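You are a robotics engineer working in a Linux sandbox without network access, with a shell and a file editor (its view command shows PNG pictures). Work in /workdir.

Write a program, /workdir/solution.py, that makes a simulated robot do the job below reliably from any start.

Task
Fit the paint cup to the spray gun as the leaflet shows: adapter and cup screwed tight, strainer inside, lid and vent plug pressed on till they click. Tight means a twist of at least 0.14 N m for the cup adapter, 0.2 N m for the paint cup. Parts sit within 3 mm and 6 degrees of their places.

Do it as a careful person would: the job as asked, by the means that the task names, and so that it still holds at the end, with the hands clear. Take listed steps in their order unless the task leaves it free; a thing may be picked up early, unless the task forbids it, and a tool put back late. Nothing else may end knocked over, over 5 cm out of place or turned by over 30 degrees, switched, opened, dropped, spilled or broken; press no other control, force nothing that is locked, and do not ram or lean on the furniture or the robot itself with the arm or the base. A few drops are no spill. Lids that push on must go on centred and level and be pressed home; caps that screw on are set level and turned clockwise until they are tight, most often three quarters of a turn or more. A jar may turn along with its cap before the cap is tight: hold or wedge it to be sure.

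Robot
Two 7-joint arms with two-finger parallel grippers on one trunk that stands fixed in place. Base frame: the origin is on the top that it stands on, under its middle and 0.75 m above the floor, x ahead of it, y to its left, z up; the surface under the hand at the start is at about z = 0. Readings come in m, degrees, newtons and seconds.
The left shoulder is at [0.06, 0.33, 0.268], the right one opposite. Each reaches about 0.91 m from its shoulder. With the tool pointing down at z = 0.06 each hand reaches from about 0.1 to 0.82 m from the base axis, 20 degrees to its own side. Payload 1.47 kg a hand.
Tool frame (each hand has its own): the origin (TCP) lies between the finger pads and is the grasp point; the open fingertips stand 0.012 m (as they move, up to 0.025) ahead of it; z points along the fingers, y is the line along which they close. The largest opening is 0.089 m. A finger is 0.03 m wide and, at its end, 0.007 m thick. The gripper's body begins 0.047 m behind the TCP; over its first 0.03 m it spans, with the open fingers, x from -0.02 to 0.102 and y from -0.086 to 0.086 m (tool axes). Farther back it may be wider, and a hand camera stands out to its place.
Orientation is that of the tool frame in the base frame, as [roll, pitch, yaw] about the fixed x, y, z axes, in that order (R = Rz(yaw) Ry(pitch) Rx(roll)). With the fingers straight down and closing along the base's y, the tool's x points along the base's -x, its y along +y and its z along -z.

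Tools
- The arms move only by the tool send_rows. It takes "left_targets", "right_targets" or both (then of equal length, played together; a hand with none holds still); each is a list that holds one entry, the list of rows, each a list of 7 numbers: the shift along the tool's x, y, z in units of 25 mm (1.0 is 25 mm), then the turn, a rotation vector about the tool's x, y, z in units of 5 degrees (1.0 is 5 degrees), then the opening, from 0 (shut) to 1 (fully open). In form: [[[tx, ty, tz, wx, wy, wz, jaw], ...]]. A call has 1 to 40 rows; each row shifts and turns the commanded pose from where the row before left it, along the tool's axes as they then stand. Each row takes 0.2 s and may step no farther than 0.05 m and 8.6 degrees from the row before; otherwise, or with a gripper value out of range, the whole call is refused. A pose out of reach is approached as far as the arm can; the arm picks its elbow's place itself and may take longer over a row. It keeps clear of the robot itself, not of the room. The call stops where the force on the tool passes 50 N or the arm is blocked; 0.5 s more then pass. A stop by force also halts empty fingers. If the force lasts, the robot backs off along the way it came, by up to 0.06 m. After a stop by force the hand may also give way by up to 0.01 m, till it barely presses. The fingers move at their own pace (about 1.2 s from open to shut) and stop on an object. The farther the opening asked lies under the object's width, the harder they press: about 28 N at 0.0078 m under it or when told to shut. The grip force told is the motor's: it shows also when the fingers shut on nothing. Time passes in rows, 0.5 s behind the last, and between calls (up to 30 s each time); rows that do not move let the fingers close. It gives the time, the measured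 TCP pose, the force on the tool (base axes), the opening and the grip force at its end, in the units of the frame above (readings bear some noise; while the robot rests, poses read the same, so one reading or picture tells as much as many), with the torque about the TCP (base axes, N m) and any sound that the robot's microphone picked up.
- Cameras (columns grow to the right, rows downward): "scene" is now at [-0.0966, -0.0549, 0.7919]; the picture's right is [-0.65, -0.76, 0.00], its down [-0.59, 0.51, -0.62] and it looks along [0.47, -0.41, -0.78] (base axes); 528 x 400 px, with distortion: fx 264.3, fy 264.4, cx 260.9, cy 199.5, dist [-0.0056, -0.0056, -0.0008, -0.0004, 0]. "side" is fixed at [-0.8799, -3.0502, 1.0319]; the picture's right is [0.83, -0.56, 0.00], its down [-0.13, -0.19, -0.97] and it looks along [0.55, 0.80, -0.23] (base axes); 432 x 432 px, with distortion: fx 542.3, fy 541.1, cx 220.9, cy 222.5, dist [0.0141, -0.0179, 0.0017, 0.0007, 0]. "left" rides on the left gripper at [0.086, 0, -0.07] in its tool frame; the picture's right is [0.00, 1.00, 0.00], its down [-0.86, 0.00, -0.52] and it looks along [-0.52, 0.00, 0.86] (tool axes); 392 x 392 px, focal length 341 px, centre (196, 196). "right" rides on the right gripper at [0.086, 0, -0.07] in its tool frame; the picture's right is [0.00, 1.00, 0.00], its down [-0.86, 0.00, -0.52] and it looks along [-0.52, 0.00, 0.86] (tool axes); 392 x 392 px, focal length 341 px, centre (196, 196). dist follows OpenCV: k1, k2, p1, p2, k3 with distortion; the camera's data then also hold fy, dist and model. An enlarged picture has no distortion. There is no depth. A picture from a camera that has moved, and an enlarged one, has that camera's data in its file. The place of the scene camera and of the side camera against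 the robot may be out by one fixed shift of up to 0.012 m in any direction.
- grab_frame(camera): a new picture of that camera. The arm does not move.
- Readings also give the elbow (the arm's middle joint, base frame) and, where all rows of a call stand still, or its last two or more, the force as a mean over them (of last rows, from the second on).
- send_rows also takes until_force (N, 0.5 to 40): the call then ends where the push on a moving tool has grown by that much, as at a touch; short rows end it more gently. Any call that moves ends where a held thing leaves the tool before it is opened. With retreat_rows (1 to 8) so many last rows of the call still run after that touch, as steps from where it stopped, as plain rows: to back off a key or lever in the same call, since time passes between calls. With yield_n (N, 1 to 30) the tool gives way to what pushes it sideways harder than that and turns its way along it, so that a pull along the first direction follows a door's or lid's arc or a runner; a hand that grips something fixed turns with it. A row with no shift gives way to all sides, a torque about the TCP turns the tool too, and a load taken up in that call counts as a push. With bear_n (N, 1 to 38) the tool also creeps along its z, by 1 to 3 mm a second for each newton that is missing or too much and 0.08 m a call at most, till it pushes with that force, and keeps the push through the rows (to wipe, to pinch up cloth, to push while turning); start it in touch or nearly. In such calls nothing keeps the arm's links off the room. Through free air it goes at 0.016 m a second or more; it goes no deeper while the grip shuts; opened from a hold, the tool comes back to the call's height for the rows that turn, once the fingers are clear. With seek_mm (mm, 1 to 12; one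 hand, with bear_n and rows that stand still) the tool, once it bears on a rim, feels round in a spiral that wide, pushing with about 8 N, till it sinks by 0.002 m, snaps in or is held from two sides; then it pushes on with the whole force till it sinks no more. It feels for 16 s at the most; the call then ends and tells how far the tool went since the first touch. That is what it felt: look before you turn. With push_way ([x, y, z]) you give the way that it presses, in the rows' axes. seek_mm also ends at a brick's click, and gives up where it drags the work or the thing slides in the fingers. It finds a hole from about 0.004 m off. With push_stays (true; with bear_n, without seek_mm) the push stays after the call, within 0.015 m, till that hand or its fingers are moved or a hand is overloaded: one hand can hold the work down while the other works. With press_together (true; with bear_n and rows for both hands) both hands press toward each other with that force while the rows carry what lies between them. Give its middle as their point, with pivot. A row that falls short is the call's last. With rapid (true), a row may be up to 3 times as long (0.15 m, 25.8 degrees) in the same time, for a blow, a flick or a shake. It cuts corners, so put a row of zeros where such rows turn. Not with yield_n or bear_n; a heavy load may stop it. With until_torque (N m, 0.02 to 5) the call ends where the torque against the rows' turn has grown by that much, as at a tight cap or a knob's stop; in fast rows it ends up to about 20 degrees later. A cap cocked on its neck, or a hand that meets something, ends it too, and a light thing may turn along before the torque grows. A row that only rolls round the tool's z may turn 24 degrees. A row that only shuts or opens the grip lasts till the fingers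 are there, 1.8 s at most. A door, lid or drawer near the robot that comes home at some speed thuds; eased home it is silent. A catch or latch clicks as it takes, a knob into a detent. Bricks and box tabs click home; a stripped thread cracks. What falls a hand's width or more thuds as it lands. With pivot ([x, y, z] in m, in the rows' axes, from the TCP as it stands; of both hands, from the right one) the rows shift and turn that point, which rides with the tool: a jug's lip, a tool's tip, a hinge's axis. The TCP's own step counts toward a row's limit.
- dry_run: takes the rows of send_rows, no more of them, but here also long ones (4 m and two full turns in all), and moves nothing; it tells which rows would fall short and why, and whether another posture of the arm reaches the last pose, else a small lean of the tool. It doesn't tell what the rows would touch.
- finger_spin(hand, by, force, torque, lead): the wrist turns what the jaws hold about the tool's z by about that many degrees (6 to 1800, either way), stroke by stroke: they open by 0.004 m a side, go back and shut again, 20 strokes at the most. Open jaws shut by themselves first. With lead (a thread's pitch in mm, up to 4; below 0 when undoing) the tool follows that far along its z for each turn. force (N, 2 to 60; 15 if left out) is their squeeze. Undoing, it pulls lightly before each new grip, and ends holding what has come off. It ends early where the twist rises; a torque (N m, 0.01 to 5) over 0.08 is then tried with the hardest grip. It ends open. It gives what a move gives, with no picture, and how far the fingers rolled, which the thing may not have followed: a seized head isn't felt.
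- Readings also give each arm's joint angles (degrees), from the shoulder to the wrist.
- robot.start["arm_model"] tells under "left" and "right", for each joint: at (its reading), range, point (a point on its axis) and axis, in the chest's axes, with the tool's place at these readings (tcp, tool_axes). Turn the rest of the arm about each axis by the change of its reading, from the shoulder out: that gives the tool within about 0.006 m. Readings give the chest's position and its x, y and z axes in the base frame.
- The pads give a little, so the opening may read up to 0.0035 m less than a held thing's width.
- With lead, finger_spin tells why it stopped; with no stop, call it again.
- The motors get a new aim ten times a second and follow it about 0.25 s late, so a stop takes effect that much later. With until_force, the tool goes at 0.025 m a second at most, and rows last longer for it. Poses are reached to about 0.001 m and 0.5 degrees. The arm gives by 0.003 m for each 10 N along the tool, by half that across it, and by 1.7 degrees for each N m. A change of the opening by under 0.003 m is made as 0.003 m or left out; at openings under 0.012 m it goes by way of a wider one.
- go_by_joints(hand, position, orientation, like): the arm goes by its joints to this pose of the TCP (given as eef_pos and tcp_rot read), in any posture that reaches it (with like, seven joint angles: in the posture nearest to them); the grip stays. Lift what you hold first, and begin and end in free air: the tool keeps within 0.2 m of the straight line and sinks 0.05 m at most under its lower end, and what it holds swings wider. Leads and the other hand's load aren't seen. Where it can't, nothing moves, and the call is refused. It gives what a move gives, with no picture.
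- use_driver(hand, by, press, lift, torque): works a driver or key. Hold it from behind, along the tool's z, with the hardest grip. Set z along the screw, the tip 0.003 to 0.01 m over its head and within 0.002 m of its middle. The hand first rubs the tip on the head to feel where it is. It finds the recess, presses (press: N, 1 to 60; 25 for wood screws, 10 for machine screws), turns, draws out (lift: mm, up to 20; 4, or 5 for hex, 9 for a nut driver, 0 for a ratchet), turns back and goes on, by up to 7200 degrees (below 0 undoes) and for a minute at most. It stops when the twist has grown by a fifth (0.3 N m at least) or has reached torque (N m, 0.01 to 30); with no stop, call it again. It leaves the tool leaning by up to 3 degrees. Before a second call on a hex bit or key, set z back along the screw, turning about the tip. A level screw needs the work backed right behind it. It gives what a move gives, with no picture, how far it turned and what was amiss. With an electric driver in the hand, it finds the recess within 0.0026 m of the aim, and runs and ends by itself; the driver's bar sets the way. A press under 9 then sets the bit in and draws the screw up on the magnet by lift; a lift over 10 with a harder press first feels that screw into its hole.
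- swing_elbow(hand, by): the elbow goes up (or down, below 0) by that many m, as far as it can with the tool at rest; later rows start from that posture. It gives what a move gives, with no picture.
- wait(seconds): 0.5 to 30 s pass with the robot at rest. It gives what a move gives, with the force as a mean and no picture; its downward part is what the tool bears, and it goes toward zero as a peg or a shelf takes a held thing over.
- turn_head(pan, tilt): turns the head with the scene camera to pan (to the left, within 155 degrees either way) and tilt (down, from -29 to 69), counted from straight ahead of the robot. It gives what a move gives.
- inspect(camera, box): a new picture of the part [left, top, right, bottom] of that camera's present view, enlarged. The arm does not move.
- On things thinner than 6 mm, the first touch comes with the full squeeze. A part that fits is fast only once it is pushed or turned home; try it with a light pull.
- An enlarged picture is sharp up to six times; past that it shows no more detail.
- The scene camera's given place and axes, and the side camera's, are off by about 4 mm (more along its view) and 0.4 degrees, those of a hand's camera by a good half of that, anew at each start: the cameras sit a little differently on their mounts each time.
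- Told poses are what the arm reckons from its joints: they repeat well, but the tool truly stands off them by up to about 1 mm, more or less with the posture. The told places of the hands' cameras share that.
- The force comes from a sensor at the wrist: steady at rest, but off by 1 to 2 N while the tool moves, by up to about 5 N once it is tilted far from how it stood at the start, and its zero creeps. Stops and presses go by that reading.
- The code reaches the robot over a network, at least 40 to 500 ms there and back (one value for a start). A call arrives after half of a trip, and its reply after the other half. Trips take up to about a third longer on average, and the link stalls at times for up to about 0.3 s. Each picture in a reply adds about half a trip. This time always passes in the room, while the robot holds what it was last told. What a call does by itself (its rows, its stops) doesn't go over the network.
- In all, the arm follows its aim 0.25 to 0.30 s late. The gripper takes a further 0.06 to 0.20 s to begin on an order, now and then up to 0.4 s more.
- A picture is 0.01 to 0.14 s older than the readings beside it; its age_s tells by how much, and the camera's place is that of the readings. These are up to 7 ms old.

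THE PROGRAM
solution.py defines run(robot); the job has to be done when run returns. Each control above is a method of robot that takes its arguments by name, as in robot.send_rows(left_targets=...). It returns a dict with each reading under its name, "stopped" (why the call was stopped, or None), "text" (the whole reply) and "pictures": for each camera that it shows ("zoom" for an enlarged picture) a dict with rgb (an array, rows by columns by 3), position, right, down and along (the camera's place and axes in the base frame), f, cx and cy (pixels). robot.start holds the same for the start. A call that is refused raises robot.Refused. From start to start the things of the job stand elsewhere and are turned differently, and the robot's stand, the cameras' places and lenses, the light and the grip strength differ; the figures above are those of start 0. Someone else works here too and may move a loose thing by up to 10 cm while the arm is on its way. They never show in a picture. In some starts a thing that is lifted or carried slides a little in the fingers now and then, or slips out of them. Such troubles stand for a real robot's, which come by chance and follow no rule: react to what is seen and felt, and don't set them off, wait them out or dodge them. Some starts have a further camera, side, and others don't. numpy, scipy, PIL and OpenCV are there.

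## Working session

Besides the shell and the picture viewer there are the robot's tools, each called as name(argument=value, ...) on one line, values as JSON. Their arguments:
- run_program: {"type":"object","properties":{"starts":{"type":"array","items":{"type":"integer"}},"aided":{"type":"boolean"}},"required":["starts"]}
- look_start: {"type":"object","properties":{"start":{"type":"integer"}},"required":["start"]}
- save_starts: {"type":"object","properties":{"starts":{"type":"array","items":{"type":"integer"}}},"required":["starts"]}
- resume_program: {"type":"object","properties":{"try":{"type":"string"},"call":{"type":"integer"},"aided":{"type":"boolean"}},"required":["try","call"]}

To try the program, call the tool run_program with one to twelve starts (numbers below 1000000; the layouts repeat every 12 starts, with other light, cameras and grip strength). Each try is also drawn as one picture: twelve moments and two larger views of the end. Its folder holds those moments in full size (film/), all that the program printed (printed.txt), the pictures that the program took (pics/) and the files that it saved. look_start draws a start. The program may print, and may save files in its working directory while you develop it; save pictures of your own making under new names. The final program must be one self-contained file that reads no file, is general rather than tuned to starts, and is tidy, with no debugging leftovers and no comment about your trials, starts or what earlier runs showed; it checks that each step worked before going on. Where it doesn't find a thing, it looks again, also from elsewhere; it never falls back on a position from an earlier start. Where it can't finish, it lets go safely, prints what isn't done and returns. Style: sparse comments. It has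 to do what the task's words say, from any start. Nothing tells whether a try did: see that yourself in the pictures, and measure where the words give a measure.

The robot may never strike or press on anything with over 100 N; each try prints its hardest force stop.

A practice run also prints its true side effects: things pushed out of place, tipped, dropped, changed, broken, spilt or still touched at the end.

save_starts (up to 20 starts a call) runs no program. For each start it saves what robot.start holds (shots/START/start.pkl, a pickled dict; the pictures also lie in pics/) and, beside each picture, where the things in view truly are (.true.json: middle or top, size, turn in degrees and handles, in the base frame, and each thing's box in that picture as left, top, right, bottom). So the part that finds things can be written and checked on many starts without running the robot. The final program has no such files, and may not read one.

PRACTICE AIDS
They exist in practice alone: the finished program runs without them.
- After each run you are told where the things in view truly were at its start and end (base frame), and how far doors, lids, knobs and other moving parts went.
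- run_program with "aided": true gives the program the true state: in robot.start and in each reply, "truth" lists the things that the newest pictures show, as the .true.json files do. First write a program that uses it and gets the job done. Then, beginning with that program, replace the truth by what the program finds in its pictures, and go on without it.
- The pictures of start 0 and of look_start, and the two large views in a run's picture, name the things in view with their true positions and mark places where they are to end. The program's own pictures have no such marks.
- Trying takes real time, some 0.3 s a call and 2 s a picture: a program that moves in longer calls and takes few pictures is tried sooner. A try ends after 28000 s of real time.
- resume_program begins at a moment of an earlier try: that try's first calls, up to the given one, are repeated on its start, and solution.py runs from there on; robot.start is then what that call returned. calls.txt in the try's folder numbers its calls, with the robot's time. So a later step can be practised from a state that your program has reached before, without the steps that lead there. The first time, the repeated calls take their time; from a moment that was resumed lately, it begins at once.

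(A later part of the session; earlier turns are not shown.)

```bash
cd /workdir && cat src/c_vision.py src/e_motion.py
```

```text
# ---------------------------------------------------------------- pictures

def camera_of(picture):
    axes = np.array([picture["right"], picture["down"], picture["along"]]).T
    return pose(picture["position"], Rotation.from_matrix(axes).as_matrix())


class View:
    """A picture with its camera, as log brightness and colour maps."""

    def __init__(self, picture, T, white=(0, 0)):
        self.T, self.eye = T, T[:3, 3]
        self.f = picture["f"]
        self.centre = np.array([picture["cx"], picture["cy"]]) - 0.5
        self.rgb = picture["rgb"]
        self.size = np.array(self.rgb.shape[1::-1])
        self.front = np.full(self.rgb.shape[:2], 9, np.float32)
        self.balance(white)

    def balance(self, white):
        log = np.log(cv2.GaussianBlur(self.rgb.astype(np.float32), (0, 0), 0.8) + 6)
        self.light = log.mean(2)
        self.a = a = log[..., 0] - log[..., 1] - np.float32(white[0])
        self.b = b = log[..., 1] - log[..., 2] - np.float32(white[1])
        grey = 1 - ramp(a + b, 0.1, 0.4)
        yellow = ramp(b - a, 0.22, 0.75)
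        above = self.light - np.median(self.light)
        self.maps = {
            RED: ramp(a - b, 0.2, 0.9), YELLOW: yellow, BLUE: ramp(-a - b, 0.15, 1.0),
            GREY: grey, DARK: -0.8 * self.light, BOARD: ramp(b - a, -0.02, 0.1) * (1 - grey) * (1 - yellow),
            SLATE: grey * ramp(-above, 0.1, 0.35), PALE: grey * ramp(above, 0.15, 0.45),
            ANY: np.dstack([self.light, 1.3 * a, 1.3 * b])}

    def project(self, points):
        local = (np.asarray(points) - self.eye) @ self.T[:3, :3]
        depth = np.maximum(local[..., 2], 1e-3)
        return self.centre + self.f * local[..., :2] / depth[..., None], depth

    def ray(self, uv):
        return unit((uv - self.centre) / self.f @ self.T[:3, :2].T + self.T[:3, 2])

    def on_level(self, uv, z):
        ray = self.ray(uv)
        return self.eye + ray * (z - self.eye[2]) / np.minimum(ray[..., 2:], -1e-3)

    def hide(self, blocks, margin=0.0):
        """Notes how far each line of sight runs before it meets one of the blocks."""
        rays = self.ray(np.dstack(np.meshgrid(*(np.arange(1.5, n, 4) for n in self.size))))
        front = np.min([block.entry(self.eye, rays, margin) for block in blocks], 0).clip(0, 9).astype(np.float32)
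        front = cv2.resize(cv2.erode(front, np.ones((3, 3))), tuple(self.size), interpolation=cv2.INTER_NEAREST)
        self.front = np.minimum(self.front, front)
        return self

    def shows(self, points):
        uv, depth = self.project(points)
        return (depth > 0.02) & (self.sample(self.front, uv) * ((uv > 1) & (uv < self.size - 2)).all(-1) > np.linalg.norm(points - self.eye, axis=-1) - 2 * MM)

    def sample(self, image, uv, border=cv2.BORDER_CONSTANT):
        grid = np.float32(uv).reshape(-1, uv.shape[-2], 2)
        values = cv2.remap(np.float32(image), grid, None, cv2.INTER_LINEAR, borderMode=border)
        return values.reshape(uv.shape[:-1] + image.shape[2:])

    def edges(self, uv, normal, keys, reach):
        """Edge strength, 0 to 1, along each outward normal from -reach to reach pixels."""
        steps = np.arange(-reach - 1, reach + 2)
        side = normal[:, ::-1] * [1, -1]
        line = uv[:, None] + steps[:, None] * normal[:, None]
        strength = np.zeros((len(uv), 2 * reach + 1))
        for key in set(keys):
            rows = keys == key
            values = sum(self.sample(self.maps[key], line[rows] + k * side[rows, None], cv2.BORDER_REPLICATE)
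                         for k in (-1.5, 0, 1.5)) / 3
            drop = values[:, :-2] - values[:, 2:]
            strength[rows] = np.linalg.norm(drop, axis=2) if key == ANY else np.maximum(drop, 0)
        return strength ** 2 / (strength ** 2 + 0.12 ** 2), strength


class Fit:
    """Pulls the outline of a model onto the edges of one or more views."""

    def __init__(self, model, views, T, spread, axes=np.eye(3), slack=0.7 * MM):
        self.models = model if isinstance(model, list) else [model] * len(views)
        self.views, self.T, self.axes = views, T, axes
        self.moved = np.zeros(6 + 2 * len(views))
        loose = [slack * (len(views) > 1) + 1e-6] * (2 * len(views))
        self.prior = np.concatenate([spread[:3], np.radians(spread[3:]), loose]) ** -2.0

    def outline(self, index):
        view = self.views[index]
        points, normals, keys, lengths = self.models[index].outline(apply(inverse(self.T), view.eye))
        points, normals = apply(self.T, points), normals @ self.T[:3, :3].T
        uv, depth = view.project(points)
        scale = view.f / depth
        uv = uv + self.moved[6 + 2 * index:8 + 2 * index] * scale[:, None]
        seen = view.shows(points) if len(uv) else np.zeros(0, bool)
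        flat = normals @ view.T[:3, :2]
        stretch = scale / np.linalg.norm(flat, axis=1)
        return [v[seen] for v in (points, normals, keys, lengths, uv, unit(flat), scale, stretch)]

    def nudge(self, change):
        self.moved[:len(change)] += change
        middle = apply(self.T, self.models[0].middle)
        spin = Rotation.from_rotvec(self.axes @ change[3:6]).as_matrix()
        self.T = pose(middle + self.axes @ change[:3] + spin @ (self.T[:3, 3] - middle), spin @ self.T[:3, :3])
        return self

    def step(self, blur):
        middle = apply(self.T, self.models[0].middle)
        rows, offsets, weights, widths = [], [], [], []
        for index, view in enumerate(self.views):
            points, normals, keys, _, uv, flat, scale, stretch = self.outline(index)
            if len(points) < 5:
                continue
            width = max(blur * scale.mean(), 1.3)
            reach = int(min(2.5 * width + 1, 60))
            strength, raw = view.edges(uv, flat, keys, reach)
            steps = np.arange(-reach, reach + 1)
            peak = (raw[:, 1:-1] >= raw[:, :-2]) & (raw[:, 1:-1] >= raw[:, 2:])
            liking = peak * (strength * np.exp(-0.5 * (steps / width) ** 2))[:, 1:-1]
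            each, best = np.arange(len(uv)), liking.argmax(1) + 1
            left, top, right = (raw[each, best + k] for k in (-1, 0, 1))
            offsets.append(steps[best] + np.clip(0.5 * (right - left) / (2 * top - left - right + 1e-6), -1, 1))
            weights.append(strength[each, best] * peak[each, best - 1])
            widths.append(np.full(len(uv), max(0.4 * width, 0.6)))
            row = np.zeros((len(uv), len(self.moved)))
            row[:, :3] = normals @ self.axes * stretch[:, None]
            row[:, 3:6] = np.cross(points - middle, normals) @ self.axes * stretch[:, None]
            row[:, 6 + 2 * index:8 + 2 * index] = flat * scale[:, None]
            rows.append(row)
        if not rows:
            return
        J, offsets, weights, widths = (np.concatenate(v) for v in (rows, offsets, weights, widths))
        change = np.zeros(len(self.moved))
        for _ in range(4):
            w = weights / (widths ** 2 + (offsets - J @ change) ** 2) / 8
            change = np.linalg.solve((J.T * w) @ J + np.diag(self.prior),
                                     (J.T * w) @ offsets - self.prior * self.moved)
        self.nudge(change)

    def refine(self, start, end=0.2 * MM, steps=9):
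        for blur in np.geomspace(start, end, steps):
            self.step(blur)
        return self

    def judge(self, blur=0.2 * MM):
        """Sets share, the part of the outline that lies on edges, and score, its length less the rest."""
        found = total = 0.0
        self.shares = []
        for index, view in enumerate(self.views):
            _, _, keys, lengths, uv, flat, scale, _ = self.outline(index)
            if len(uv) < 5:
                continue
            reach = int(max(blur * scale.mean(), 1))
            strength = view.edges(uv, flat, keys, reach)[0]
            strength = strength * np.exp(-0.5 * (np.arange(-reach, reach + 1) / (0.8 * reach + 0.5)) ** 2)
            hit = strength.max(1) @ lengths
            self.shares.append(hit / lengths.sum())
            found, total = found + hit, total + lengths.sum()
        self.share, self.score, self.length = found / (total + 1e-9), found - 0.35 * total, total
        return self

    def strain(self):
        return 0.006 * self.prior @ self.moved ** 2


def best_fit(shape, views, T, spread, axes=np.eye(3)):
    """The best of several fits that begin round about T. The spread is in mm and degrees along the axes."""
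    spread = np.array(spread) * [MM, MM, MM, 1, 1, 1]
    fits = [Fit(shape, views, T, spread, axes).refine(2.5 * MM).judge()]
    for shift in np.vstack([views[0].T[:3, :2].T, -views[0].T[:3, :2].T]) @ axes:
        change = np.append(shift * np.minimum(spread[:3], 2.5 * MM), np.zeros(3))
        fits.append(Fit(shape, views, T, spread, axes).nudge(change).refine(1.2 * MM, steps=7).judge())
    return max(fits, key=lambda fit: fit.share - fit.strain())


def held_fit(shape, view, T, tool):
    """The fit of a shape held between pads that face along the tool's y: as it sat, or else slid and turned."""
    def axes_along(direction):
        y = tool[:3, 1]
        x = unit(np.cross(y, direction) + 1e-3 * tool[:3, 0])
        return np.array([x, y, np.cross(x, y)]).T

    sight, falling = axes_along(apply(T, shape.middle) - view.eye), axes_along(-Z)
    fits = [Fit(shape, [view], T, [2 * MM, 0.3 * MM, 8 * MM, 0.3, 9, 0.3], falling)
            .nudge(np.append(sight[:, 0] @ falling * slide * MM, np.radians([0, tilt, 0]))).refine(1.5 * MM).judge()
            for slide in range(-15, 16, 3) for tilt in (-12, 0, 12)]
    kept = best_fit(shape, [view], T, [0.8, 0.3, 0.25, 0.3, 1.5, 0.3], sight)
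    return max(fits + [kept], key=lambda fit: fit.score / (kept.length + 1e-6) - fit.strain() + 0.05 * (fit is kept))


# ---------------------------------------------------------------- one arm of the robot

class Arm:
    """Moves one arm, and looks through its hand's camera."""

    def __init__(self, robot, side):
        self.robot, self.side, self.chain = robot, side, Chain(robot.start, side)
        self.mount, self.white, self.calibrated = CAMERA, np.zeros(2), False
        self.take(robot.start)
        self.gape, self.settled = self.opening, True
        self.part = self.hold = None
        self.clicks = 0

    def take(self, reply):
        def reading(name):
            return np.array(reply[f"{self.side}_{name}"])

        self.T = pose(reading("eef_pos"), Rotation.from_euler("xyz", reading("tcp_rot"), degrees=True).as_matrix())
        self.q, self.opening = np.radians(reading("joint angles")), float(reading("opening"))
        self.force, self.torque = reading("ft_force"), reading("torque")

    def ask(self, name, **arguments):
        try:
            return getattr(self.robot, name)(**arguments)
        except self.robot.Refused as refusal:
            raise Refusal(f"{name} was refused: {refusal}") from None

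    def call(self, name, **arguments):
        reply = self.ask(name, **arguments)
        self.take(reply)
        self.settled = name == "wait"
        self.clicks += any(sound in str(reply.get("heard")) for sound in ("snap", "click"))
        if self.part and (self.opening < 2 * MM or "left the tool" in (reply["stopped"] or "")):
            self.take(self.ask("wait", seconds=1.5))
            if self.opening < 2 * MM:
                part, self.part = self.part, None
                raise Slip(f"the {part.name} slipped out of the hand")
        return reply

    def settle(self):
        if not self.settled:
            self.call("wait", seconds=0.6)

    def send(self, rows, **options):
        jaw = float(np.clip(self.gape / WIDEST, 0, 1))
        rows = [[float(v) for v in row] + [jaw] for row in rows]
        return self.call("send_rows", **{f"{self.side}_targets": [rows]}, **options)

    def move(self, goal, step=0.02, **options):
        """Goes straight to a pose; a short way is taken in rows of about step."""
        far, spin = apart(self.T, goal)
        count = int(np.clip(np.ceil(max(far / step, spin / 6)), 1, 40))
        poses = [between(self.T, goal, k / count) for k in range(count + 1)]
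        steps = [inverse(a) @ b for a, b in zip(poses, poses[1:])]
        return self.send([[*S[:3, 3] / 0.025, *Rotation.from_matrix(S[:3, :3]).as_rotvec(degrees=True) / 5]
                          for S in steps], **options)

    def reach(self, goal, within=1.5 * MM, short=0.0, **options):
        """Goes straight to a pose, and makes sure that it got there; a touch may stop it this much short."""
        for _ in range(3):
            stopped = self.move(goal, **options)["stopped"]
            far, spin = apart(self.T, goal)
            if stopped or far < within and spin < np.degrees(within / 0.05):
                break
        if far > max(within, short if stopped else 2.5 * MM) or spin > max(2, np.degrees(within / 0.05)):
            raise Trouble(f"the {self.side} hand stopped {far / MM:.0f} mm short ({stopped})")

    def jaws(self, gape):
        self.gape = gape
        return self.send([np.zeros(6)])

    def hop(self, q):
        """Goes by the joints to a posture near by, and tells whether the robot would."""
        T = self.chain.forward(q)[0][0]
        try:
            reply = self.call("go_by_joints", hand=self.side, position=T[:3, 3].tolist(),
                              orientation=Rotation.from_matrix(T[:3, :3]).as_euler("xyz", degrees=True).tolist(),
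                              like=np.degrees(q).tolist())
        except Refusal:
            return False
        if reply["stopped"] or np.abs(np.diff(self.chain.links([self.q, q])[1], axis=0)).max() > 0.08:
            raise Trouble(f"the {self.side} arm left its way ({reply['stopped']})")
        return True

    def follow(self, way):
        """Goes through postures, in hops short enough to keep to the planned way."""
        for start, goal in zip(way, way[1:]):
            length = np.abs(goal - start) @ Chain.LEVERS
            left = length
            while left > 0.002:
                for stride in left / np.ceil(left / 0.45) * np.array([1, 0.7, 1.3, 0.4, 0.2]):
                    q = goal + (start - goal) * max(left - stride, 0) / length
                    if (stride >= left or self.chain.agility(q)[0] > Chain.STIFF or stride < 0.1) and self.hop(q):
                        break
                else:
                    raise Trouble(f"the {self.side} arm finds no way")
                left -= stride

    def blocks(self, q=None):
        """The arm's links, and then its hand."""
        (T,), (balls,) = self.chain.links(self.q if q is None else q)
        return ([Block(pose(c), (0, 0, 0), pad=r) for c, r in zip(balls, Chain.RADII)]
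                + placed(sum(hand_blocks(self.opening), []), T))

    def berth(self, q=None):
        return [block.grown(Chain.BERTH - 3 * MM) for block in self.blocks(q)] + self.chain.berth

    def balls(self):
        load = apply(self.hold, self.part.skin) if self.part else np.zeros((0, 3))
        return hand_balls(self.opening, False, load)

    def picture(self, box=None):
        self.settle()
        if box is None:
            picture = self.ask("grab_frame", camera=self.side)["pictures"][self.side]
        else:
            picture = self.ask("inspect", camera=self.side, box=[int(v) for v in box])["pictures"]["zoom"]
        # The picture tells the tool's axes more finely than the readings do.
        self.T = pose(self.T[:3, 3], camera_of(picture)[:3, :3] @ CAMERA[:3, :3].T)
        return picture

    def look(self, point=None, size=0.0):
        """A view of everything, or of a field of this size round a point."""
        box = None
        if point is not None:
            local = apply(inverse(self.T @ self.mount), point)
            scale = 341 / max(local[2], 0.01)
            half = int(np.clip(size * scale / 2, 33, 196))
            middle = np.clip(196 + local[:2] * scale, half, 392 - half).astype(int)
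            box = [*middle - half, *middle + half]
        view = View(self.picture(box), self.T @ self.mount, self.white)
        fingers, body = hand_blocks(self.opening)
        return view.hide(placed(fingers + body[:2], self.T) + self.blocks()[:13] + self.chain.stand)

    def is_askew(self):
        return abs(self.hold[1, 2]) > 0.1

    def trust_touch(self, rise):
        """Notes that the load is this much higher than it seemed, which is an error along the line of sight."""
        way = unit(apply(self.hold, self.part.shape.middle) - self.mount[:3, 3])
        way = way if abs(way @ self.T[2, :3]) > 0.5 else self.T[2, :3]
        self.hold = shifted(self.hold, way * rise / (way @ self.T[2, :3]))

    def load(self):
        return placed(self.part.blocks, self.T @ self.hold) if self.part else []

    def calibrate(self):
        """Finds where the camera truly sits on the hand, from how it sees the fingers."""
        models, views = [], []
        for gape, boxes in ((0.022, [(108, 216, 284, 392)]), (0.053, [(70, 140, 322, 392)]),
                            (WIDEST, [(0, 200, 192, 392), (200, 200, 392, 392)])):
            self.jaws(gape)
            for box in boxes:
                views.append(View(self.picture(box), CAMERA))
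                models.append(finger_lines(self.opening))
        fit = Fit(models, views, np.eye(4), [2 * MM] * 3 + [0.15] * 3, slack=0).refine(4 * MM, steps=12).judge()
        if fit.share < 0.5:
            raise Trouble("the fingers are not seen clearly")
        self.mount, self.calibrated = inverse(fit.T) @ CAMERA, True
```

```bash
cd /workdir && cat src/d_arm.py src/f_plan.py; cat dev/hooks.py; cat dev/build.py
```

```text
# ---------------------------------------------------------------- arm kinematics

class Chain:
    """An arm's joints and links, for many postures (radians) at once."""

    RADII = np.array([55, 50, 46, 46, 48, 48, 52, 50, 44, 44, 46, 48, 46, 40, 44, 42, 44, 42, 39]) * MM
    LEVERS = np.array([0.5, 0.55, 0.4, 0.45, 0.22, 0.28, 0.11])
    BEHIND, STIFF = (0.25, 0.185), 0.03
    # The robot keeps its own parts this far apart.
    BERTH = 0.016

    def __init__(self, start, side):
        model = start["arm_model"][side]
        chest = pose(start["chest position"], np.array(start["chest axes"]).T)
        self.rest, self.limits = np.radians(model["at"]), np.radians(model["range"])
        self.points = apply(chest, model["point"])
        self.axes = unit(np.array(model["axis"]) @ chest[:3, :3].T)
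        self.tool = chest @ pose(model["tcp"], Rotation.from_matrix(np.array(model["tool_axes"]).T).as_matrix())
        self.cross = np.array([np.cross(np.eye(3), axis) for axis in self.axes])
        self.shoulder = self.points[0]
        foot = self.shoulder * [1, 1, 0]
        self.stand = [rod(foot, foot + 0.2 * Z, 0.047), post(65, (0, 14), *foot[:2] / MM),
                      rod(foot + 0.02 * Z, foot + [-0.09, 0, 0.02], 0.025)]
        self.berth = [self.stand[0].grown(0.021), post(82, (0, 95), *foot[:2] / MM), self.stand[2].grown(self.BERTH)]

    def forward(self, q):
        """Tool poses, and the joints' points and axes."""
        q = np.atleast_2d(q) - self.rest
        R, t = np.tile(np.eye(3), (len(q), 1, 1)), np.zeros((len(q), 3))
        points, axes = [], []
        for i, K in enumerate(self.cross):
            points.append(R @ self.points[i] + t)
            axes.append(R @ self.axes[i])
            R = R @ (np.eye(3) + np.sin(q[:, i, None, None]) * K + (1 - np.cos(q[:, i, None, None])) * (K @ K))
            t = points[-1] - R @ self.points[i]
        T = np.tile(np.eye(4), (len(q), 1, 1))
        T[:, :3, :3], T[:, :3, 3] = R, t
        return T @ self.tool, np.stack(points, 1), np.stack(axes, 1)

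    def solve(self, q, goal, rounds):
        """The postures nearest to q that reach goal, and which of them do."""
        q = np.atleast_2d(q).copy()
        for _ in range(rounds):
            T, points, axes = self.forward(q)
            spin = Rotation.from_matrix(goal[..., :3, :3] @ T[:, :3, :3].transpose(0, 2, 1)).as_rotvec()
            miss = np.hstack([goal[..., :3, 3] - T[:, :3, 3], 0.25 * spin])
            J = np.concatenate([np.cross(axes, T[:, None, :3, 3] - points), 0.25 * axes], 2)
            step = (J @ np.linalg.solve(J.transpose(0, 2, 1) @ J + 2e-4 * np.eye(6), miss[..., None]))[..., 0]
            step *= np.minimum(1, 0.5 / (np.abs(step).max(1, keepdims=True) + 1e-9))
            q = np.clip(q + step, self.limits[:, 0] + 0.07, self.limits[:, 1] - 0.07)
        return q, np.linalg.norm(miss, axis=1) < MM

    def agility(self, q):
        """How far each posture is from a singular one."""
        T, points, axes = self.forward(q)
        J = np.concatenate([np.cross(axes, T[:, None, :3, 3] - points), 0.25 * axes], 2)
        return np.linalg.svd(J, compute_uv=False)[:, -1]

    def links(self, q):
        """Tool poses, and ball centres along the upper arm (0-6), the forearm (7-12) and the wrist (13-18)."""
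        T, P, A = self.forward(q)
        upper, (a, b, c) = unit(P[:, 2] - P[:, 1]), (np.sign(self.axes[0, 2]) * A[:, k] for k in (1, 3, 5))
        fore = A[:, 4] * np.sign(((P[:, 4] - P[:, 3]) * A[:, 4]).sum(1, keepdims=True))
        shoulder, elbow, wrist, bend = P[:, 1], P[:, 3], P[:, 4], P[:, 4] - 0.25 * fore
        balls = [shoulder + out * a + up * upper
                 for out, up in ((-0.02, 0), (0.085, 0), (0.085, 0.065), (0.045, 0.125), (0, 0.18), (0, 0.24))]
        balls += [elbow + 0.015 * b, elbow - 0.085 * b, (elbow + bend) / 2 - 0.1 * b, bend - 0.065 * b]
        balls += [wrist + out * c - back * fore for out, back in ((0, 0.245), (0, 0.185), (0, 0.13), (-0.068, 0.065),
                                                                  (-0.062, 0), (-0.005, 0), (0.045, 0))]
        balls += [T[:, :3, 3] - back * T[:, :3, 2] for back in self.BEHIND]
        return T, np.stack(balls, 1)

    def gap(self, q, blocks, balls, with_hand=True):
        """The least room at each posture: against the arm itself, and the blocks against its links or hand too."""
        T, links = self.links(q)
        hand, radii = apply_all(T, balls[0]), balls[1]
        gaps = [room(blocks, links[:, 1:], self.RADII[1:] + 4 * MM), room(self.berth, links[:, 8:], self.RADII[8:]),
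                (mutual(hand, links[:, :13]) - radii[:, None] - self.RADII[:13]).min((1, 2)) - self.BERTH / 2,
                (mutual(links[:, 12:], links[:, :5]) - self.RADII[12:, None] - self.RADII[:5]).min((1, 2)) - self.BERTH]
        return np.min(gaps + ([room(blocks + self.berth, hand, radii)] if with_hand else []), 0)

    def climb(self, q, blocks, balls, random):
        """Postures, a short step apart, that take the hand up out of a narrow place."""
        way, floor = [q], min(self.gap(q, blocks, balls)[0], 4 * MM)
        while len(way) < 30:
            steps = way[-1] + 0.022 * unit(random.normal(0, 1, (120, 7))) / self.LEVERS
            steps = np.clip(steps, self.limits[:, 0] + 0.07, self.limits[:, 1] - 0.07)
            gap, height = self.gap(steps, blocks, balls), self.forward(steps)[0][:, 2, 3]
            merit = np.minimum(height, 0.38) + 2 * np.minimum(gap, 0.04) + np.minimum(self.agility(steps), 0.05)
            best = np.argmax(merit - (gap < floor))
            if gap[best] < floor:
                break
            way.append(steps[best])
            if gap[best] > 0.03 and height[best] > 0.3:
                break
        return way

    def route(self, start, goal, blocks, balls, random):
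        """A short way through free postures: a road map whose edges are checked as they are needed."""
        def free(q):
            far = np.abs(q[:, None] - anchors) @ self.LEVERS
            return self.gap(q, blocks, balls) >= np.minimum((tight + 0.08 * far).min(1), 0.02)

        def passable(a, b):
            q = a + np.linspace(0, 1, 3 + int(np.abs(b - a) @ self.LEVERS / 0.025))[1:-1, None] * (b - a)
            return all(free(q[k::5]).all() for k in (2, 0, 4, 1, 3) if k < len(q))

        out, back = [start], [goal]
        for count, width in ((0, 0), (100, 0.3), (120, 0.35), (250, 0.6), (400, 1.0)):
            if count > 100:
                out, back = (self.climb(q, blocks, balls, random) for q in (start, goal))
            anchors = np.array([start, goal] + out[1:] + back[1:])
            tight = np.minimum(self.gap(anchors, blocks, balls), 0.02) - 3 * MM
            nodes = out[-1] + np.clip(random.uniform(-0.3, 1.3, (count + 1, 1)), 0, 1) * (back[-1] - out[-1])
            nodes += random.normal(0, width, (count + 1, 7)) * random.uniform(0.2, 1, (count + 1, 1))
            nodes = np.clip(nodes, self.limits[:, 0] + 0.1, self.limits[:, 1] - 0.1)
            nodes = np.vstack([anchors, nodes[free(nodes) & (self.agility(nodes) > self.STIFF)]])
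            lengths = np.linalg.norm((nodes[:, None] - nodes) * self.LEVERS, axis=2) ** 1.3 + 0.03
            lengths[0, 1] = lengths[1, 0] = 0 if count else 0.01
            unchecked, doubt = lengths > 0, np.zeros(len(nodes))
            for _ in range(2 * count + 1):
                weights = lengths * (1 + unchecked * (doubt[:, None] + doubt))
                before = dijkstra(weights, indices=1, return_predecessors=True)[1]
                way = [0]
                while before[way[-1]] >= 0:
                    way.append(before[way[-1]])
                if way[-1] != 1:
                    break
                for a, b in zip(way, way[1:]):
                    if unchecked[a, b] and not passable(nodes[a], nodes[b]):
                        lengths[a, b] = lengths[b, a] = 0
                        doubt[[a, b]] += 0.04
                        break
                    unchecked[a, b] = unchecked[b, a] = False
                else:
                    return list(nodes[way])
        raise Trouble("no free way for the arm")


# ---------------------------------------------------------------- planning

Visit = collections.namedtuple("Visit", "cost arm T way length q")
Grasp = collections.namedtuple("Grasp", "cost lean hold gape pick goals")
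RANDOM = np.random.default_rng(1)


def hand_room(blocks, poses, balls):
    return room(blocks, apply_all(poses, balls[0]), balls[1])


def tightness(gap):
    return np.where(gap > 0.3 * MM, 1.2 * (1 - ramp(gap, 0, 3 * MM)) ** 2 + 0.3 * (1 - ramp(gap, 0, 0.012)), np.inf)


def postures(arm, poses, blocks, balls, tries, with_hand=False, origin=None):
    """Free postures that reach any of the tool poses, the best first: costs, postures and which pose."""
    origin = arm.q if origin is None else origin
    chain, which = arm.chain, np.tile(np.arange(len(poses)), tries)
    seeds = RANDOM.uniform([-2.6, -1.2, -2, 0.5, -2, -0.5, -3], [2.6, 1.2, 2, 3, 2, 2.5, 3], (len(which), 7))
    near = max(len(poses), len(which) // 5)
    seeds[:near] = origin + RANDOM.normal(0, 0.2, (near, 7))
    q, reached = chain.solve(seeds, poses[which], 30)
    q, which = q[reached], which[reached]
    if not len(q):
        return np.zeros(0), q, which
    slack = np.minimum(q - chain.limits[:, 0], chain.limits[:, 1] - q)
    gap, agility = chain.gap(q, blocks, balls, with_hand), chain.agility(q)
    cost = ((0.25 if origin is arm.q and not arm.part else 0.7) * np.linalg.norm((q - origin) * chain.LEVERS, axis=1)
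            + ((1 - ramp(slack, 0, 0.45)) ** 2).sum(1) + 0.4 * (q[:, 5] < 0)
            + 0.8 * (1 - ramp(gap, 0, 0.04)) + 1 - ramp(agility, 0.02, 0.09)
            + 0.6 * (1 - ramp(chain.forward(q)[1][:, 3, 2], 0.25, 0.5)))
    order = np.argsort(cost)
    order = order[((gap > 2 * MM) & (agility > Chain.STIFF))[order]]
    return cost[order], q[order], which[order]


def backed(T, way, length):
    """A tool pose drawn back along a way; at first the pads keep to their planes, to clear what is between them."""
    return shifted(T, way * length - T[:3, 1] * (T[:3, 1] @ way) * min(length, 0.015))


def ways_out(T):
    ways = [unit(Z - T[:3, 2]), Z] + [T[:3, :3] @ turn(Y, a) @ -Z for a in (0, -25, 25, -50, 50)]
    ways += [turn(heading(a), 20) @ ways[0] for a in range(0, 360, 60)]
    return [way for way in ways if way[2] > 0.3]


def plan_visit(arm, T, ways, blocks, gape, load, least=0.06, origin=None):
    """How to come to a tool pose from free space along one of the ways, or None."""
    near, lengths = blocks + arm.chain.berth, np.arange(0, 0.25, 0.01)
    bare, laden, coarse = hand_balls(gape, True), hand_balls(gape, True, load), hand_balls(gape, False, load)
    if hand_room(near, T, bare) < 0.3 * MM:
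        return None
    options = list(zip(*postures(arm, T[None], blocks, coarse, 40, origin=origin)))[:4]
    for way in ways if options else []:
        path = np.array([backed(T, way, length) for length in lengths])
        spare = np.where(lengths > least - MM, np.minimum(hand_room(near, path, coarse), 0.012), 0)
        if spare.max() < 3 * MM or hand_room(near, path[1], bare) < 0.3 * MM:
            continue
        path = path[:spare.argmax() + 1]
        gaps = np.minimum.accumulate(np.append([hand_room(near, path[2], bare)] * 3, hand_room(near, path[3:], laden)))
        end = (spare[:len(path)] * (gaps > MM)).argmax()
        if spare[end] < 3 * MM:
            continue
        path, gap = path[:end + 1], gaps[end]
        for cost, q, _ in options:
            along, reached = arm.chain.solve([q] * len(path), path, 14)
            own = arm.chain.gap(along, blocks, coarse, with_hand=False).min()
            if reached.all() and own > 0 and arm.chain.agility(along).min() > 0.8 * Chain.STIFF:
                cost += 0.5 * float(tightness(gap)) + 0.8 * (2 - ramp(own, 0, 0.03) - ramp(spare[end], 0, 0.012))
                return Visit(cost + lengths[end], arm, T, way, lengths[end], along[-1])
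    return None


def holds(part, lean):
    """Costs and poses, in tool axes, of a part between the pads with its top leaning towards the camera."""
    tip, axes, length = tip_of(part.width), turn(Y, 180 - lean), np.ptp(part.grip)
    pitch, heights = max(2 * MM, length / 9), np.linspace(*part.grip, 13)
    across, deep = np.arange(0, 0.016 + length / 2, 1.4 * pitch), np.arange(0, 0.022 + length / 2, pitch)
    places = np.array([(x, 0, tip - depth) for x in np.union1d(across, -across)
                       for depth in np.union1d(deep, -deep) + 0.5 * MM])
    places -= axes[:, 2] * part.grip.mean()
    if lean == 0:
        places = places[np.abs(places[:, 0]) < 0.1 * MM]
    line = places[:, None] + heights[:, None] * axes[:, 2]
    inside = np.minimum(0.016 - np.abs(line[..., 0]), np.minimum(tip - line[..., 2], line[..., 2] - tip + 0.039))
    firm = ramp(inside, 0, 4 * MM + part.width / 12).mean(1) * length / min(length, 0.025)
    cost = 2.5 * (1 - ramp(firm, 0, 0.85)) ** 2 + 0.1 * (1 - ramp(inside.max(1), 0, 0.012))
    cost += 3 * np.linalg.norm(places + axes[:, 2] * part.shape.middle[2] - (tip - 0.012) * Z, axis=1)
    poses = np.array([pose(place, axes) for place in places])
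    usable = (firm > 0.28) & (room(hand_blocks(part.width)[1], apply_all(poses, part.skin)) > 5 * MM)
    return cost[usable], poses[usable]


def spun(P, spins=range(0, 360, 15)):
    """A part's pose turned about its own axis, counted from where its y is level."""
    axis = P[:3, 2]
    y = unit(np.cross(Z, axis)) if abs(axis[2]) < 0.9999 else Y - axis * axis[1]
    return np.array([pose(P[:3, 3], np.array([np.cross(y, axis), y, axis]).T @ turn(Z, spin)) for spin in spins])


@functools.lru_cache(maxsize=None)
def stroke_balls(shut, gape):
    """The wrist and the hand, finely, both shut on a part and open round it."""
    wrist = np.outer(Chain.BEHIND, -Z), Chain.RADII[-2:] + 5 * MM
    return [np.concatenate(rows) for rows in zip(hand_balls(shut, True), hand_balls(gape, True), wrist)]


class Clearance:
    """What tightness costs at many tool poses, at the least: the points nearest at one pose are tried at all."""

    def __init__(self, blocks, poses, balls):
        self.blocks, self.poses, (self.points, self.radii) = blocks, poses, balls
        self.gaps = np.where(poses[..., 2, 2] < 0.3, 0.012, -1.0)
        self.cost, self.exact = tightness(self.gaps), set()

    def sharpen(self, index):
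        """Makes the cost at one pose exact, and tells whether that was still to do."""
        if index in self.exact:
            return False
        self.exact.add(index)
        points, left = apply(self.poses[index], self.points), self.gaps > 0
        for block in self.blocks:
            gaps = block.distance(points) - self.radii
            k = gaps.argmin()
            if gaps[k] < self.gaps[index] - 1e-6:
                nearest = self.poses[left, :3] @ np.append(self.points[k], 1)
                self.gaps[left] = np.minimum(self.gaps[left], block.distance(nearest) - self.radii[k])
< truncated lines 269-338 >
...    cost = floor + penalty(arm, lean, spin) + 0.2 * (gape < wide)
            limit = best.cost if best else np.inf
            if cost + 0.7 + puts[arm, lean] >= limit:
                continue
            pick = plan_visit(arm, T, ways, near, gape, apply(hold, part.skin))
            if pick and cost + pick.cost + puts[arm, lean] < limit:
                put = plan_put(arm, part, hold, goals, near, part.width + 0.01, origin=pick.q)
                puts[arm, lean] = put.cost - 0.3 if put else np.inf
                if put and cost + pick.cost + put.cost < limit:
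                    best = Grasp(cost + pick.cost + put.cost, (lean, spin), hold, gape, pick, goals)
    return best


def any_grip(part, P, blocks, choice):
    """The cost, tool pose, way out and gape of a grip from any side.

    The choice is three angles of the tool, two shifts of the pads in mm, and two angles of the way.
    """
    axes = Rotation.from_euler("ZXY", choice[:3], degrees=True).as_matrix() @ DOWN
    centre = apply(P, part.grip.mean() * Z)
    points = (apply(P, part.shape.rings[:, :3]) - centre) @ axes
    low, high = points[:, 1].min(), points[:, 1].max()
    gape, tip = np.ceil((high - low) / MM + 5) * MM, tip_of(high - low)
    origin = np.array([choice[3] * MM, (low + high) / 2, choice[4] * MM - tip])
    touches = np.array([points[np.abs(points[:, 1] - end) < 0.7 * MM].mean(0) for end in (low, high)]) - origin
    T, way = pose(centre + axes @ origin, axes), axes @ turn(X, choice[5]) @ turn(Y, choice[6]) @ -Z
    balls, radii = stroke_balls(part.width, min(gape, WIDEST))
    path = np.array([backed(T, way, length) for length in (0.015, 0.04, 0.07, 0.11, 0.16)])
    behind = radii > MM
    gaps = [0.015 - np.abs(touches[:, 0]).max(), tip - 0.5 * MM - touches[:, 2].max(), WIDEST + MM - gape,
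            2 * hand_room(blocks, T, (balls[~behind], radii[~behind])) - MM, 0.05 * (way[2] - 0.3),
            hand_room(blocks, T, (balls[behind], radii[behind])) / 2,
            *(hand_room(blocks, path, (balls[::-5], radii[::-5])) - [2 * MM, 3 * MM, 4 * MM, 6 * MM, 0.012]) / 2]
    return np.exp(-np.array(gaps) / (1.5 * MM)).sum(), T, way, gape


def plan_rescue(part, P, mounts, rests, blocks, obstacles, penalty):
    """A way to get a part out of a tight place with any grip at all, to be mounted or laid down; or None."""
    def slimmed(some):
        return [block.grown(-1.5 * MM) if block.T[2, 3] > 0.04 else block for block in some]

    blocks, P, grasps = slimmed(blocks), spun(P, [0])[0], []
    limit = np.array([360, 20, 65, 14, 12, 30, 60])
    choices = sorted(RANDOM.uniform(-1, 1, (300, 7)) * [180, 5, 60, 10, 1, 5, 20] + [0, 0, 0, 0, 4, 0, 0],
                     key=lambda choice: any_grip(part, P, blocks, choice)[0])
    for choice in choices[:20]:
        best = any_grip(part, P, blocks, choice)
        for size in np.geomspace(1.5, 0.25, 250):
            change = size * RANDOM.normal(0, [8, 4, 8, 4, 1.5, 6, 12]) * (RANDOM.random(7) < 0.5)
            other = np.clip(choice + change, -limit, limit)
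            found = any_grip(part, P, blocks, other)
            if found[0] < best[0]:
                choice, best = other, found
        cost, T, way, gape = best
        hold, lean = inverse(T) @ P, (choice[2], choice[0])
        for arm, near in obstacles.items() if cost < 4 else ():
            pick = plan_visit(arm, T, [way] + ways_out(T), slimmed(near), gape, apply(hold, part.skin))
            for goals in (rests, mounts)[:1 + int(abs(hold[1, 2]) < 0.07)] if pick else ():
                if plan_put(arm, part, hold, goals, near, gape):
                    grasps.append(Grasp(2 * cost + pick.cost + penalty(arm, *lean), lean, hold, gape, pick, goals))
                    break
        if len(grasps) > 3:
            break
    return min(grasps, key=lambda grasp: grasp.cost, default=None)


def plan_push(part, P, shifts, blocks, obstacles):
    """A visit of the shut fingers from which they can push the part by one of the shifts, and that shift; or None."""
    rim, own = apply(P, part.shape.rings[:, :3]), placed(part.blocks, P)
    angles = list(itertools.product(range(0, 360, 20), range(-45, 46, 15), range(-75, 61, 15)))
    axes = Rotation.from_euler("ZXY", angles, degrees=True).as_matrix() @ DOWN
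    fingers = surface(hand_blocks(0)[0][::3], 3 * MM) @ axes.transpose(0, 2, 1)
    (points, radii), lowest = stroke_balls(0, 0), fingers[..., 2].min(1)
    for slope, shift, depth in itertools.product((0.3, 0.6), shifts, np.ptp(rim[:, 2]) * np.array([0.7, 0.4])):
        frame = np.array([unit(shift), np.cross(Z, unit(shift)), Z]).T
        upper, (ahead, aside, up) = rim[rim[:, 2] > rim[:, 2].max() - depth] @ frame, (fingers @ frame).T
        ahead = np.where(up < lowest + depth, ahead, -1)
        overhang = (ahead.max(0) - np.where(up < lowest + 0.3 * depth, ahead, -1).max(0)) / (0.7 * depth)
        front = np.ma.array(aside, mask=ahead < ahead.max(0) - 3 * MM)
        contact = [upper[:, 0].min() - 4 * MM, upper[:, 1].mean(), upper[:, 2].max() - depth]
        places = (contact - np.array([ahead.max(0), front.mean(0), lowest]).T) @ frame.T
        cost = axes[:, 2, 2] + 2 * overhang - np.minimum(np.array(front.ptp(0)) / 0.02, 1)
        paths = np.array([[pose(place + share * shift, R) for share in (0, 0.5, 1)] for place, R in zip(places, axes)])
        paths, cost = paths[overhang < slope], cost[overhang < slope]
        for every in (-61, -5):
            gaps = hand_room(blocks, paths, (points[::every], radii[::every])).min(1)
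            paths, cost, gaps = paths[gaps > MM], cost[gaps > MM], gaps[gaps > MM]
        for path in paths[np.argsort(cost + tightness(gaps) + RANDOM.uniform(0, 0.1, len(cost)))[:8]]:
            for arm, near in obstacles.items() if hand_room(blocks, path, (points, radii)).min() > MM else ():
                visit = plan_visit(arm, path[0], ways_out(path[0]), near + own, 0, np.zeros((0, 3)))
                if visit:
                    along, reached = arm.chain.solve([visit.q] * len(path), path, 20)
                    if reached.all() and arm.chain.gap(along, near, hand_balls(0, False), False).min() > 0:
                        return visit, shift
    return None


# ---- dev hooks
import time, pickle, traceback, os
np.set_printoptions(precision=2,suppress=True,linewidth=200)
LOG=open('log.txt','w'); T0=time.time(); NCALL=[0]; NPIC=[0]; TRUTH={}
def note(*a):
    print(f'[{NCALL[0]} {time.time()-T0:.0f}s]',*a,file=LOG); LOG.flush()
def pp(T): return f"{T[:3,3]*1000} z{T[:3,2]}"
class Spy:
    def __init__(s,r): s._r=r; s.start=r.start; s.Refused=r.Refused; s.full=open('full.txt','w')
    def __getattr__(s,name):
        def f(**kw):
            short={k:(v if not k.endswith('targets') else (len(v[0]),np.sum(v[0],0)[:6]*[25,25,25,5,5,5],round(v[0][0][6],3))) for k,v in kw.items()}
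            try: r=getattr(s._r,name)(**kw)
            except s._r.Refused as e:
                note('REFUSED',name,e,np.round(kw.get('like',0))); raise
            NCALL[0]+=1
            print(f'--- {NCALL[0]} {name} {short}\n'+r['text'],file=s.full); s.full.flush()
            for t in r.get('truth') or []: TRUTH[t['name']]=t
            if r.get('stopped') and not(kw.get('until_force') in(3,5) and 'as much as' in r['stopped']): note(name,'stopped:',r['stopped'][:110])
            for k in r:
                if 'sound' in k or 'heard' in k: note(name,k,r[k])
            if name=='go_by_joints':
                e=np.array(r[kw['hand']+'_joint angles'])-kw['like']
                if np.abs(e).max()>6: note('joint miss',e)
            return r
        return f
def draw(fit,i,gamma=0.75):
    v=fit.views[i]; im=(255*(v.rgb[:,:,::-1]/255.)**gamma).astype('u1').copy()
    o=fit.outline(i)
    for (u,w),k in zip(o[4],o[2]):
        cv2.circle(im,(int(round(u*16)),int(round(w*16))),10,(0,255,0) if k else (255,0,255),-1,cv2.LINE_AA,4)
    return im
def show(tag,fit,T=None):
    os.makedirs('fits',exist_ok=True); NPIC[0]+=1
    cv2.imwrite(f'fits/{NPIC[0]:02d}_{tag}.jpg',np.hstack([draw(fit,i) for i in range(len(fit.views))]))
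    note('fit',NPIC[0],tag,f'share {fit.share:.2f}',np.array(fit.shares),pp(fit.T),'moved',fit.moved[:3]*1000,np.degrees(fit.moved[3:6]))
def wrap(owner,name,after):
    g=owner if isinstance(owner,dict) else None
    f=g[name] if g is not None else getattr(owner,name)
    def w(*a,**k):
        t=time.process_time()
        try: r=f(*a,**k)
        except Trouble as e:
            note(name,'TROUBLE',e); raise
        after(r,a,time.process_time()-t); return r
    if g is not None: g[name]=w
    else: setattr(owner,name,w)
G=globals()
def _id(r,a,t):
    show('id_'+a[0].name[-4:].strip(),r); note('   colour',colouring(a[0],r.T,a[1]),'spot',a[2]*1000,'centre',apply(r.T,a[0].shape.middle)*1000,'tilt',round(angle(r.T[:3,2],Z),1),f'{t:.1f}s')
    os.makedirs('data',exist_ok=True); pickle.dump((a[0].name,[(dict(rgb=v.rgb,f=v.f,cx=v.centre[0]+.5,cy=v.centre[1]+.5),v.T,v.white,v.front[::4,::4]) for v in a[1]],a[2],[(b.T,b.half) for b in a[3]]),open(f'data/id{NPIC[0]:02d}.pkl','wb'))
wrap(G,'identify',_id)
wrap(G,'find_board',lambda r,a,t:note('board',None if r is None else pp(r),f'{t:.1f}s'))
wrap(G,'find_gun',lambda r,a,t:note('gun',None if r is None else (r[:3,3]*1000,r[:3,0]),f'{t:.1f}s'))
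wrap(G,'plan_grasp',lambda r,a,t:note('grasp',None if r is None else f'{r.cost:.2f} {r.pick.arm.side} {r.lean} hold {r.hold[:3,3]*1000} gape {r.gape*1000:.0f} pick {r.pick.cost:.2f} {pp(r.pick.T)} {np.degrees(r.pick.q).round()}',f'{t:.1f}s'))
wrap(Chain,'route',lambda r,a,t:t>2 and note('route',len(r),f'{t:.1f}s'))
wrap(Arm,'calibrate',lambda r,a,t:note('calibrated',a[0].side,(inverse(CAMERA)@a[0].mount)[:3,3]*1000))
wrap(Arm,'follow',lambda r,a,t:0)
wrap(Arm,'reach',lambda r,a,t:0)
wrap(Cell,'face',lambda r,a,t:0)
_balance=View.balance
def _b(s,w): s.white=np.array(w); _balance(s,w)
View.balance=_b
_run=run
def run(robot):
    try: _run(Spy(robot))
    except Exception:
        note(traceback.format_exc()); print('CRASH',traceback.format_exc()[-200:])
    note('end')
import sys,inspect
def _bf(r,a,t):
    fr=[f.function for f in inspect.stack(0)[2:6]]; tag=[f for f in fr if f not in('sight','w')][0]
    if tag=='held_fit': return
    show(tag,r); nm=[p.name for p in PARTS if p.shape is a[0]]
    if nm and nm[0] in TRUTH: note('    err',(apply(r.T,a[0].middle)-TRUTH[nm[0]]['centre'])*1000,'tilt',round(angle(r.T[:3,2],Z),1),TRUTH[nm[0]]['tilt'])
    os.makedirs('data',exist_ok=True)
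    pickle.dump(dict(tag=tag,name=nm[0] if nm else None,profile=list(zip(a[0].z/MM,a[0].r/MM,a[0].colours)),views=[(dict(rgb=v.rgb,f=v.f,cx=v.centre[0]+.5,cy=v.centre[1]+.5),v.T,v.white,v.front[::4,::4].astype('f2')) for v in a[1]],T=a[2],spread=a[3],axes=a[4] if len(a)>4 else np.eye(3),fit=r.T,truth=dict(TRUTH)),open(f'data/f{NPIC[0]:02d}.pkl','wb'))
wrap(G,'best_fit',_bf)
wrap(G,'plan_vantage',lambda r,a,t:note('vantage',None if r is None else (a[0].chain.forward(r)[0][0][:3,3]-a[1][:3,3])*1000))
for _n in ('pick','lay','insert','fasten','bring','screw','press','sight_load','sight_stack','check_on_gun','locate','survey','fetch'):
    wrap(Job,_n,lambda r,a,t,_n=_n:_n in('pick','lay','insert','fasten') and note('== done',_n,*[x.name for x in a if isinstance(x,Part)]))
JOB=[None]; _init=Job.__init__
def _i(s,r): _init(s,r); JOB[0]=s
Job.__init__=_i
_call=Arm.call
def _c(s,name,**k):
    r=_call(s,name,**k); j=JOB[0]
    if name=='finger_spin': note('spin',k['by'],'rolled',r.get('fingers rolled'),'strokes',r.get('strokes'),s.T[:3,3]*1000,s.torque)
    elif j and j.gun is not None and (k.get('until_force') in(3,5) or 'bear_n' in k):
        w=(inverse(j.gun)@s.T@s.hold)[:3,3] if s.part else apply(inverse(j.gun)@s.T,tip_of(s.opening)*Z)
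        note('touch',{a:b for a,b in k.items() if a in('bear_n','seek_mm')},'load' if s.part else 'tip',w*1000,'F',s.force,'M',s.torque)
        if 'seek_mm' in k: tail(r)
    return r
Arm.call=_c
for _n in ('mount','take_stock'):
    wrap(Job,_n,lambda r,a,t:save(a[0],f's{NCALL[0]}.pkl'))
wrap(G,'plan_put',lambda r,a,t:t>1.5 and note('put',r and round(r.cost,2),f'{t:.1f}s'))
def state(a,tag=''): note(tag,'T',a.T[:3,3]*1000,'F',a.force,'M',a.torque,'open',round(a.opening*1000,1))
def tail(r): note('   text:',' | '.join(l for l in r['text'].split('\n') if not l.startswith(('left_','right_','chest','head pan','left joints','right joints'))))
def save(job,name='state.pkl'):
    pickle.dump(dict(middle=job.middle,board=job.board,gun=job.gun,places={p.name:P for p,P in job.places.items()},fitted=[p.name for p in job.fitted],heights={p.name:h for p,h in job.heights.items()},arms={a.side:(a.mount,a.white,a.calibrated,a.gape,a.part and a.part.name,a.hold) for a in job.arms}),open(name,'wb')); note('saved',name)
def restore(robot,name):
    d=pickle.load(open(name,'rb')); job=Job(robot); N={p.name:p for p in PARTS}; N[None]=None
    job.middle,job.board,job.gun=d['middle'],d['board'],d['gun']; job.places={N[k]:v for k,v in d['places'].items()}; job.fitted=[N[k] for k in d['fitted']]; job.heights={N[k]:v for k,v in d.get('heights',{}).items()}
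    for a in job.arms:
        a.mount,a.white,a.calibrated,a.gape,p,a.hold=d['arms'][a.side]; a.part=N[p]; a.settled=False
    return job
def truth(*names): note('truth',[(n,TRUTH[n]['centre'],TRUTH[n]['yaw'],TRUTH[n]['tilt']) for n in names if n in TRUTH])
def _hf(r,a,t):
    show('held'+('_slid' if r.prior[2]<1e5 else ''),r); nm=[p.name for p in PARTS if p.shape is a[0]][0]
    if nm in TRUTH: note('    err',(apply(r.T,a[0].middle)-TRUTH[nm]['centre'])*1000,'tilt',round(angle(r.T[:3,2],Z),1),TRUTH[nm]['tilt'],f'{t:.1f}s')
    pickle.dump(dict(tag='sight_load',name=nm,views=[(dict(rgb=v.rgb,f=v.f,cx=v.centre[0]+.5,cy=v.centre[1]+.5),v.T,v.white,v.front[::4,::4].astype('f2')) for v in [a[1]]],T=a[2],axes=a[3][:3,:3],fit=r.T,truth=dict(TRUTH)),open(f'data/f{NPIC[0]:02d}.pkl','wb'))
wrap(G,'held_fit',_hf)
wrap(Arm,'trust_touch',lambda r,a,t:note('trust_touch',a[1]*1000))
wrap(G,'plan_rescue',lambda r,a,t:note('rescue',r and (round(r.cost,2),r.pick.arm.side,r.lean,r.gape,pp(r.pick.T)),f'{t:.1f}s'))
wrap(G,'plan_push',lambda r,a,t:note('push',r and (r[0].arm.side,pp(r[0].T),r[0].T[:3,0],'shift',r[1]*1000),f'{t:.1f}s'))
wrap(Job,'nudge',lambda r,a,t:note('== done nudge'))
def _sc(r,a,t):
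    c=a[0].clearing; occ=c.depths<0; top=(occ*np.arange(occ.shape[2]))[:,:,:70].max(2); note('scanned',f'{t:.1f}s')
    cv2.imwrite('scan.png',cv2.resize(np.uint8(top*3.6)[::-1,::-1],None,fx=5,fy=5,interpolation=cv2.INTER_NEAREST)); pickle.dump((c.corner,c.depths.astype('f2')),open('scan.pkl','wb'))
wrap(Job,'scan',_sc)
import glob,sys
src=''.join(open(f).read() for f in sorted(glob.glob('/workdir/src/[a-z]_*.py'))).rstrip()+'\n'
for extra in sys.argv[1:]: src+='\n\n'+open(f'/workdir/dev/{extra}.py').read()
open('/workdir/solution.py','w').write(src); compile(src,'solution.py','exec'); print(len(src.splitlines()),'lines')
```

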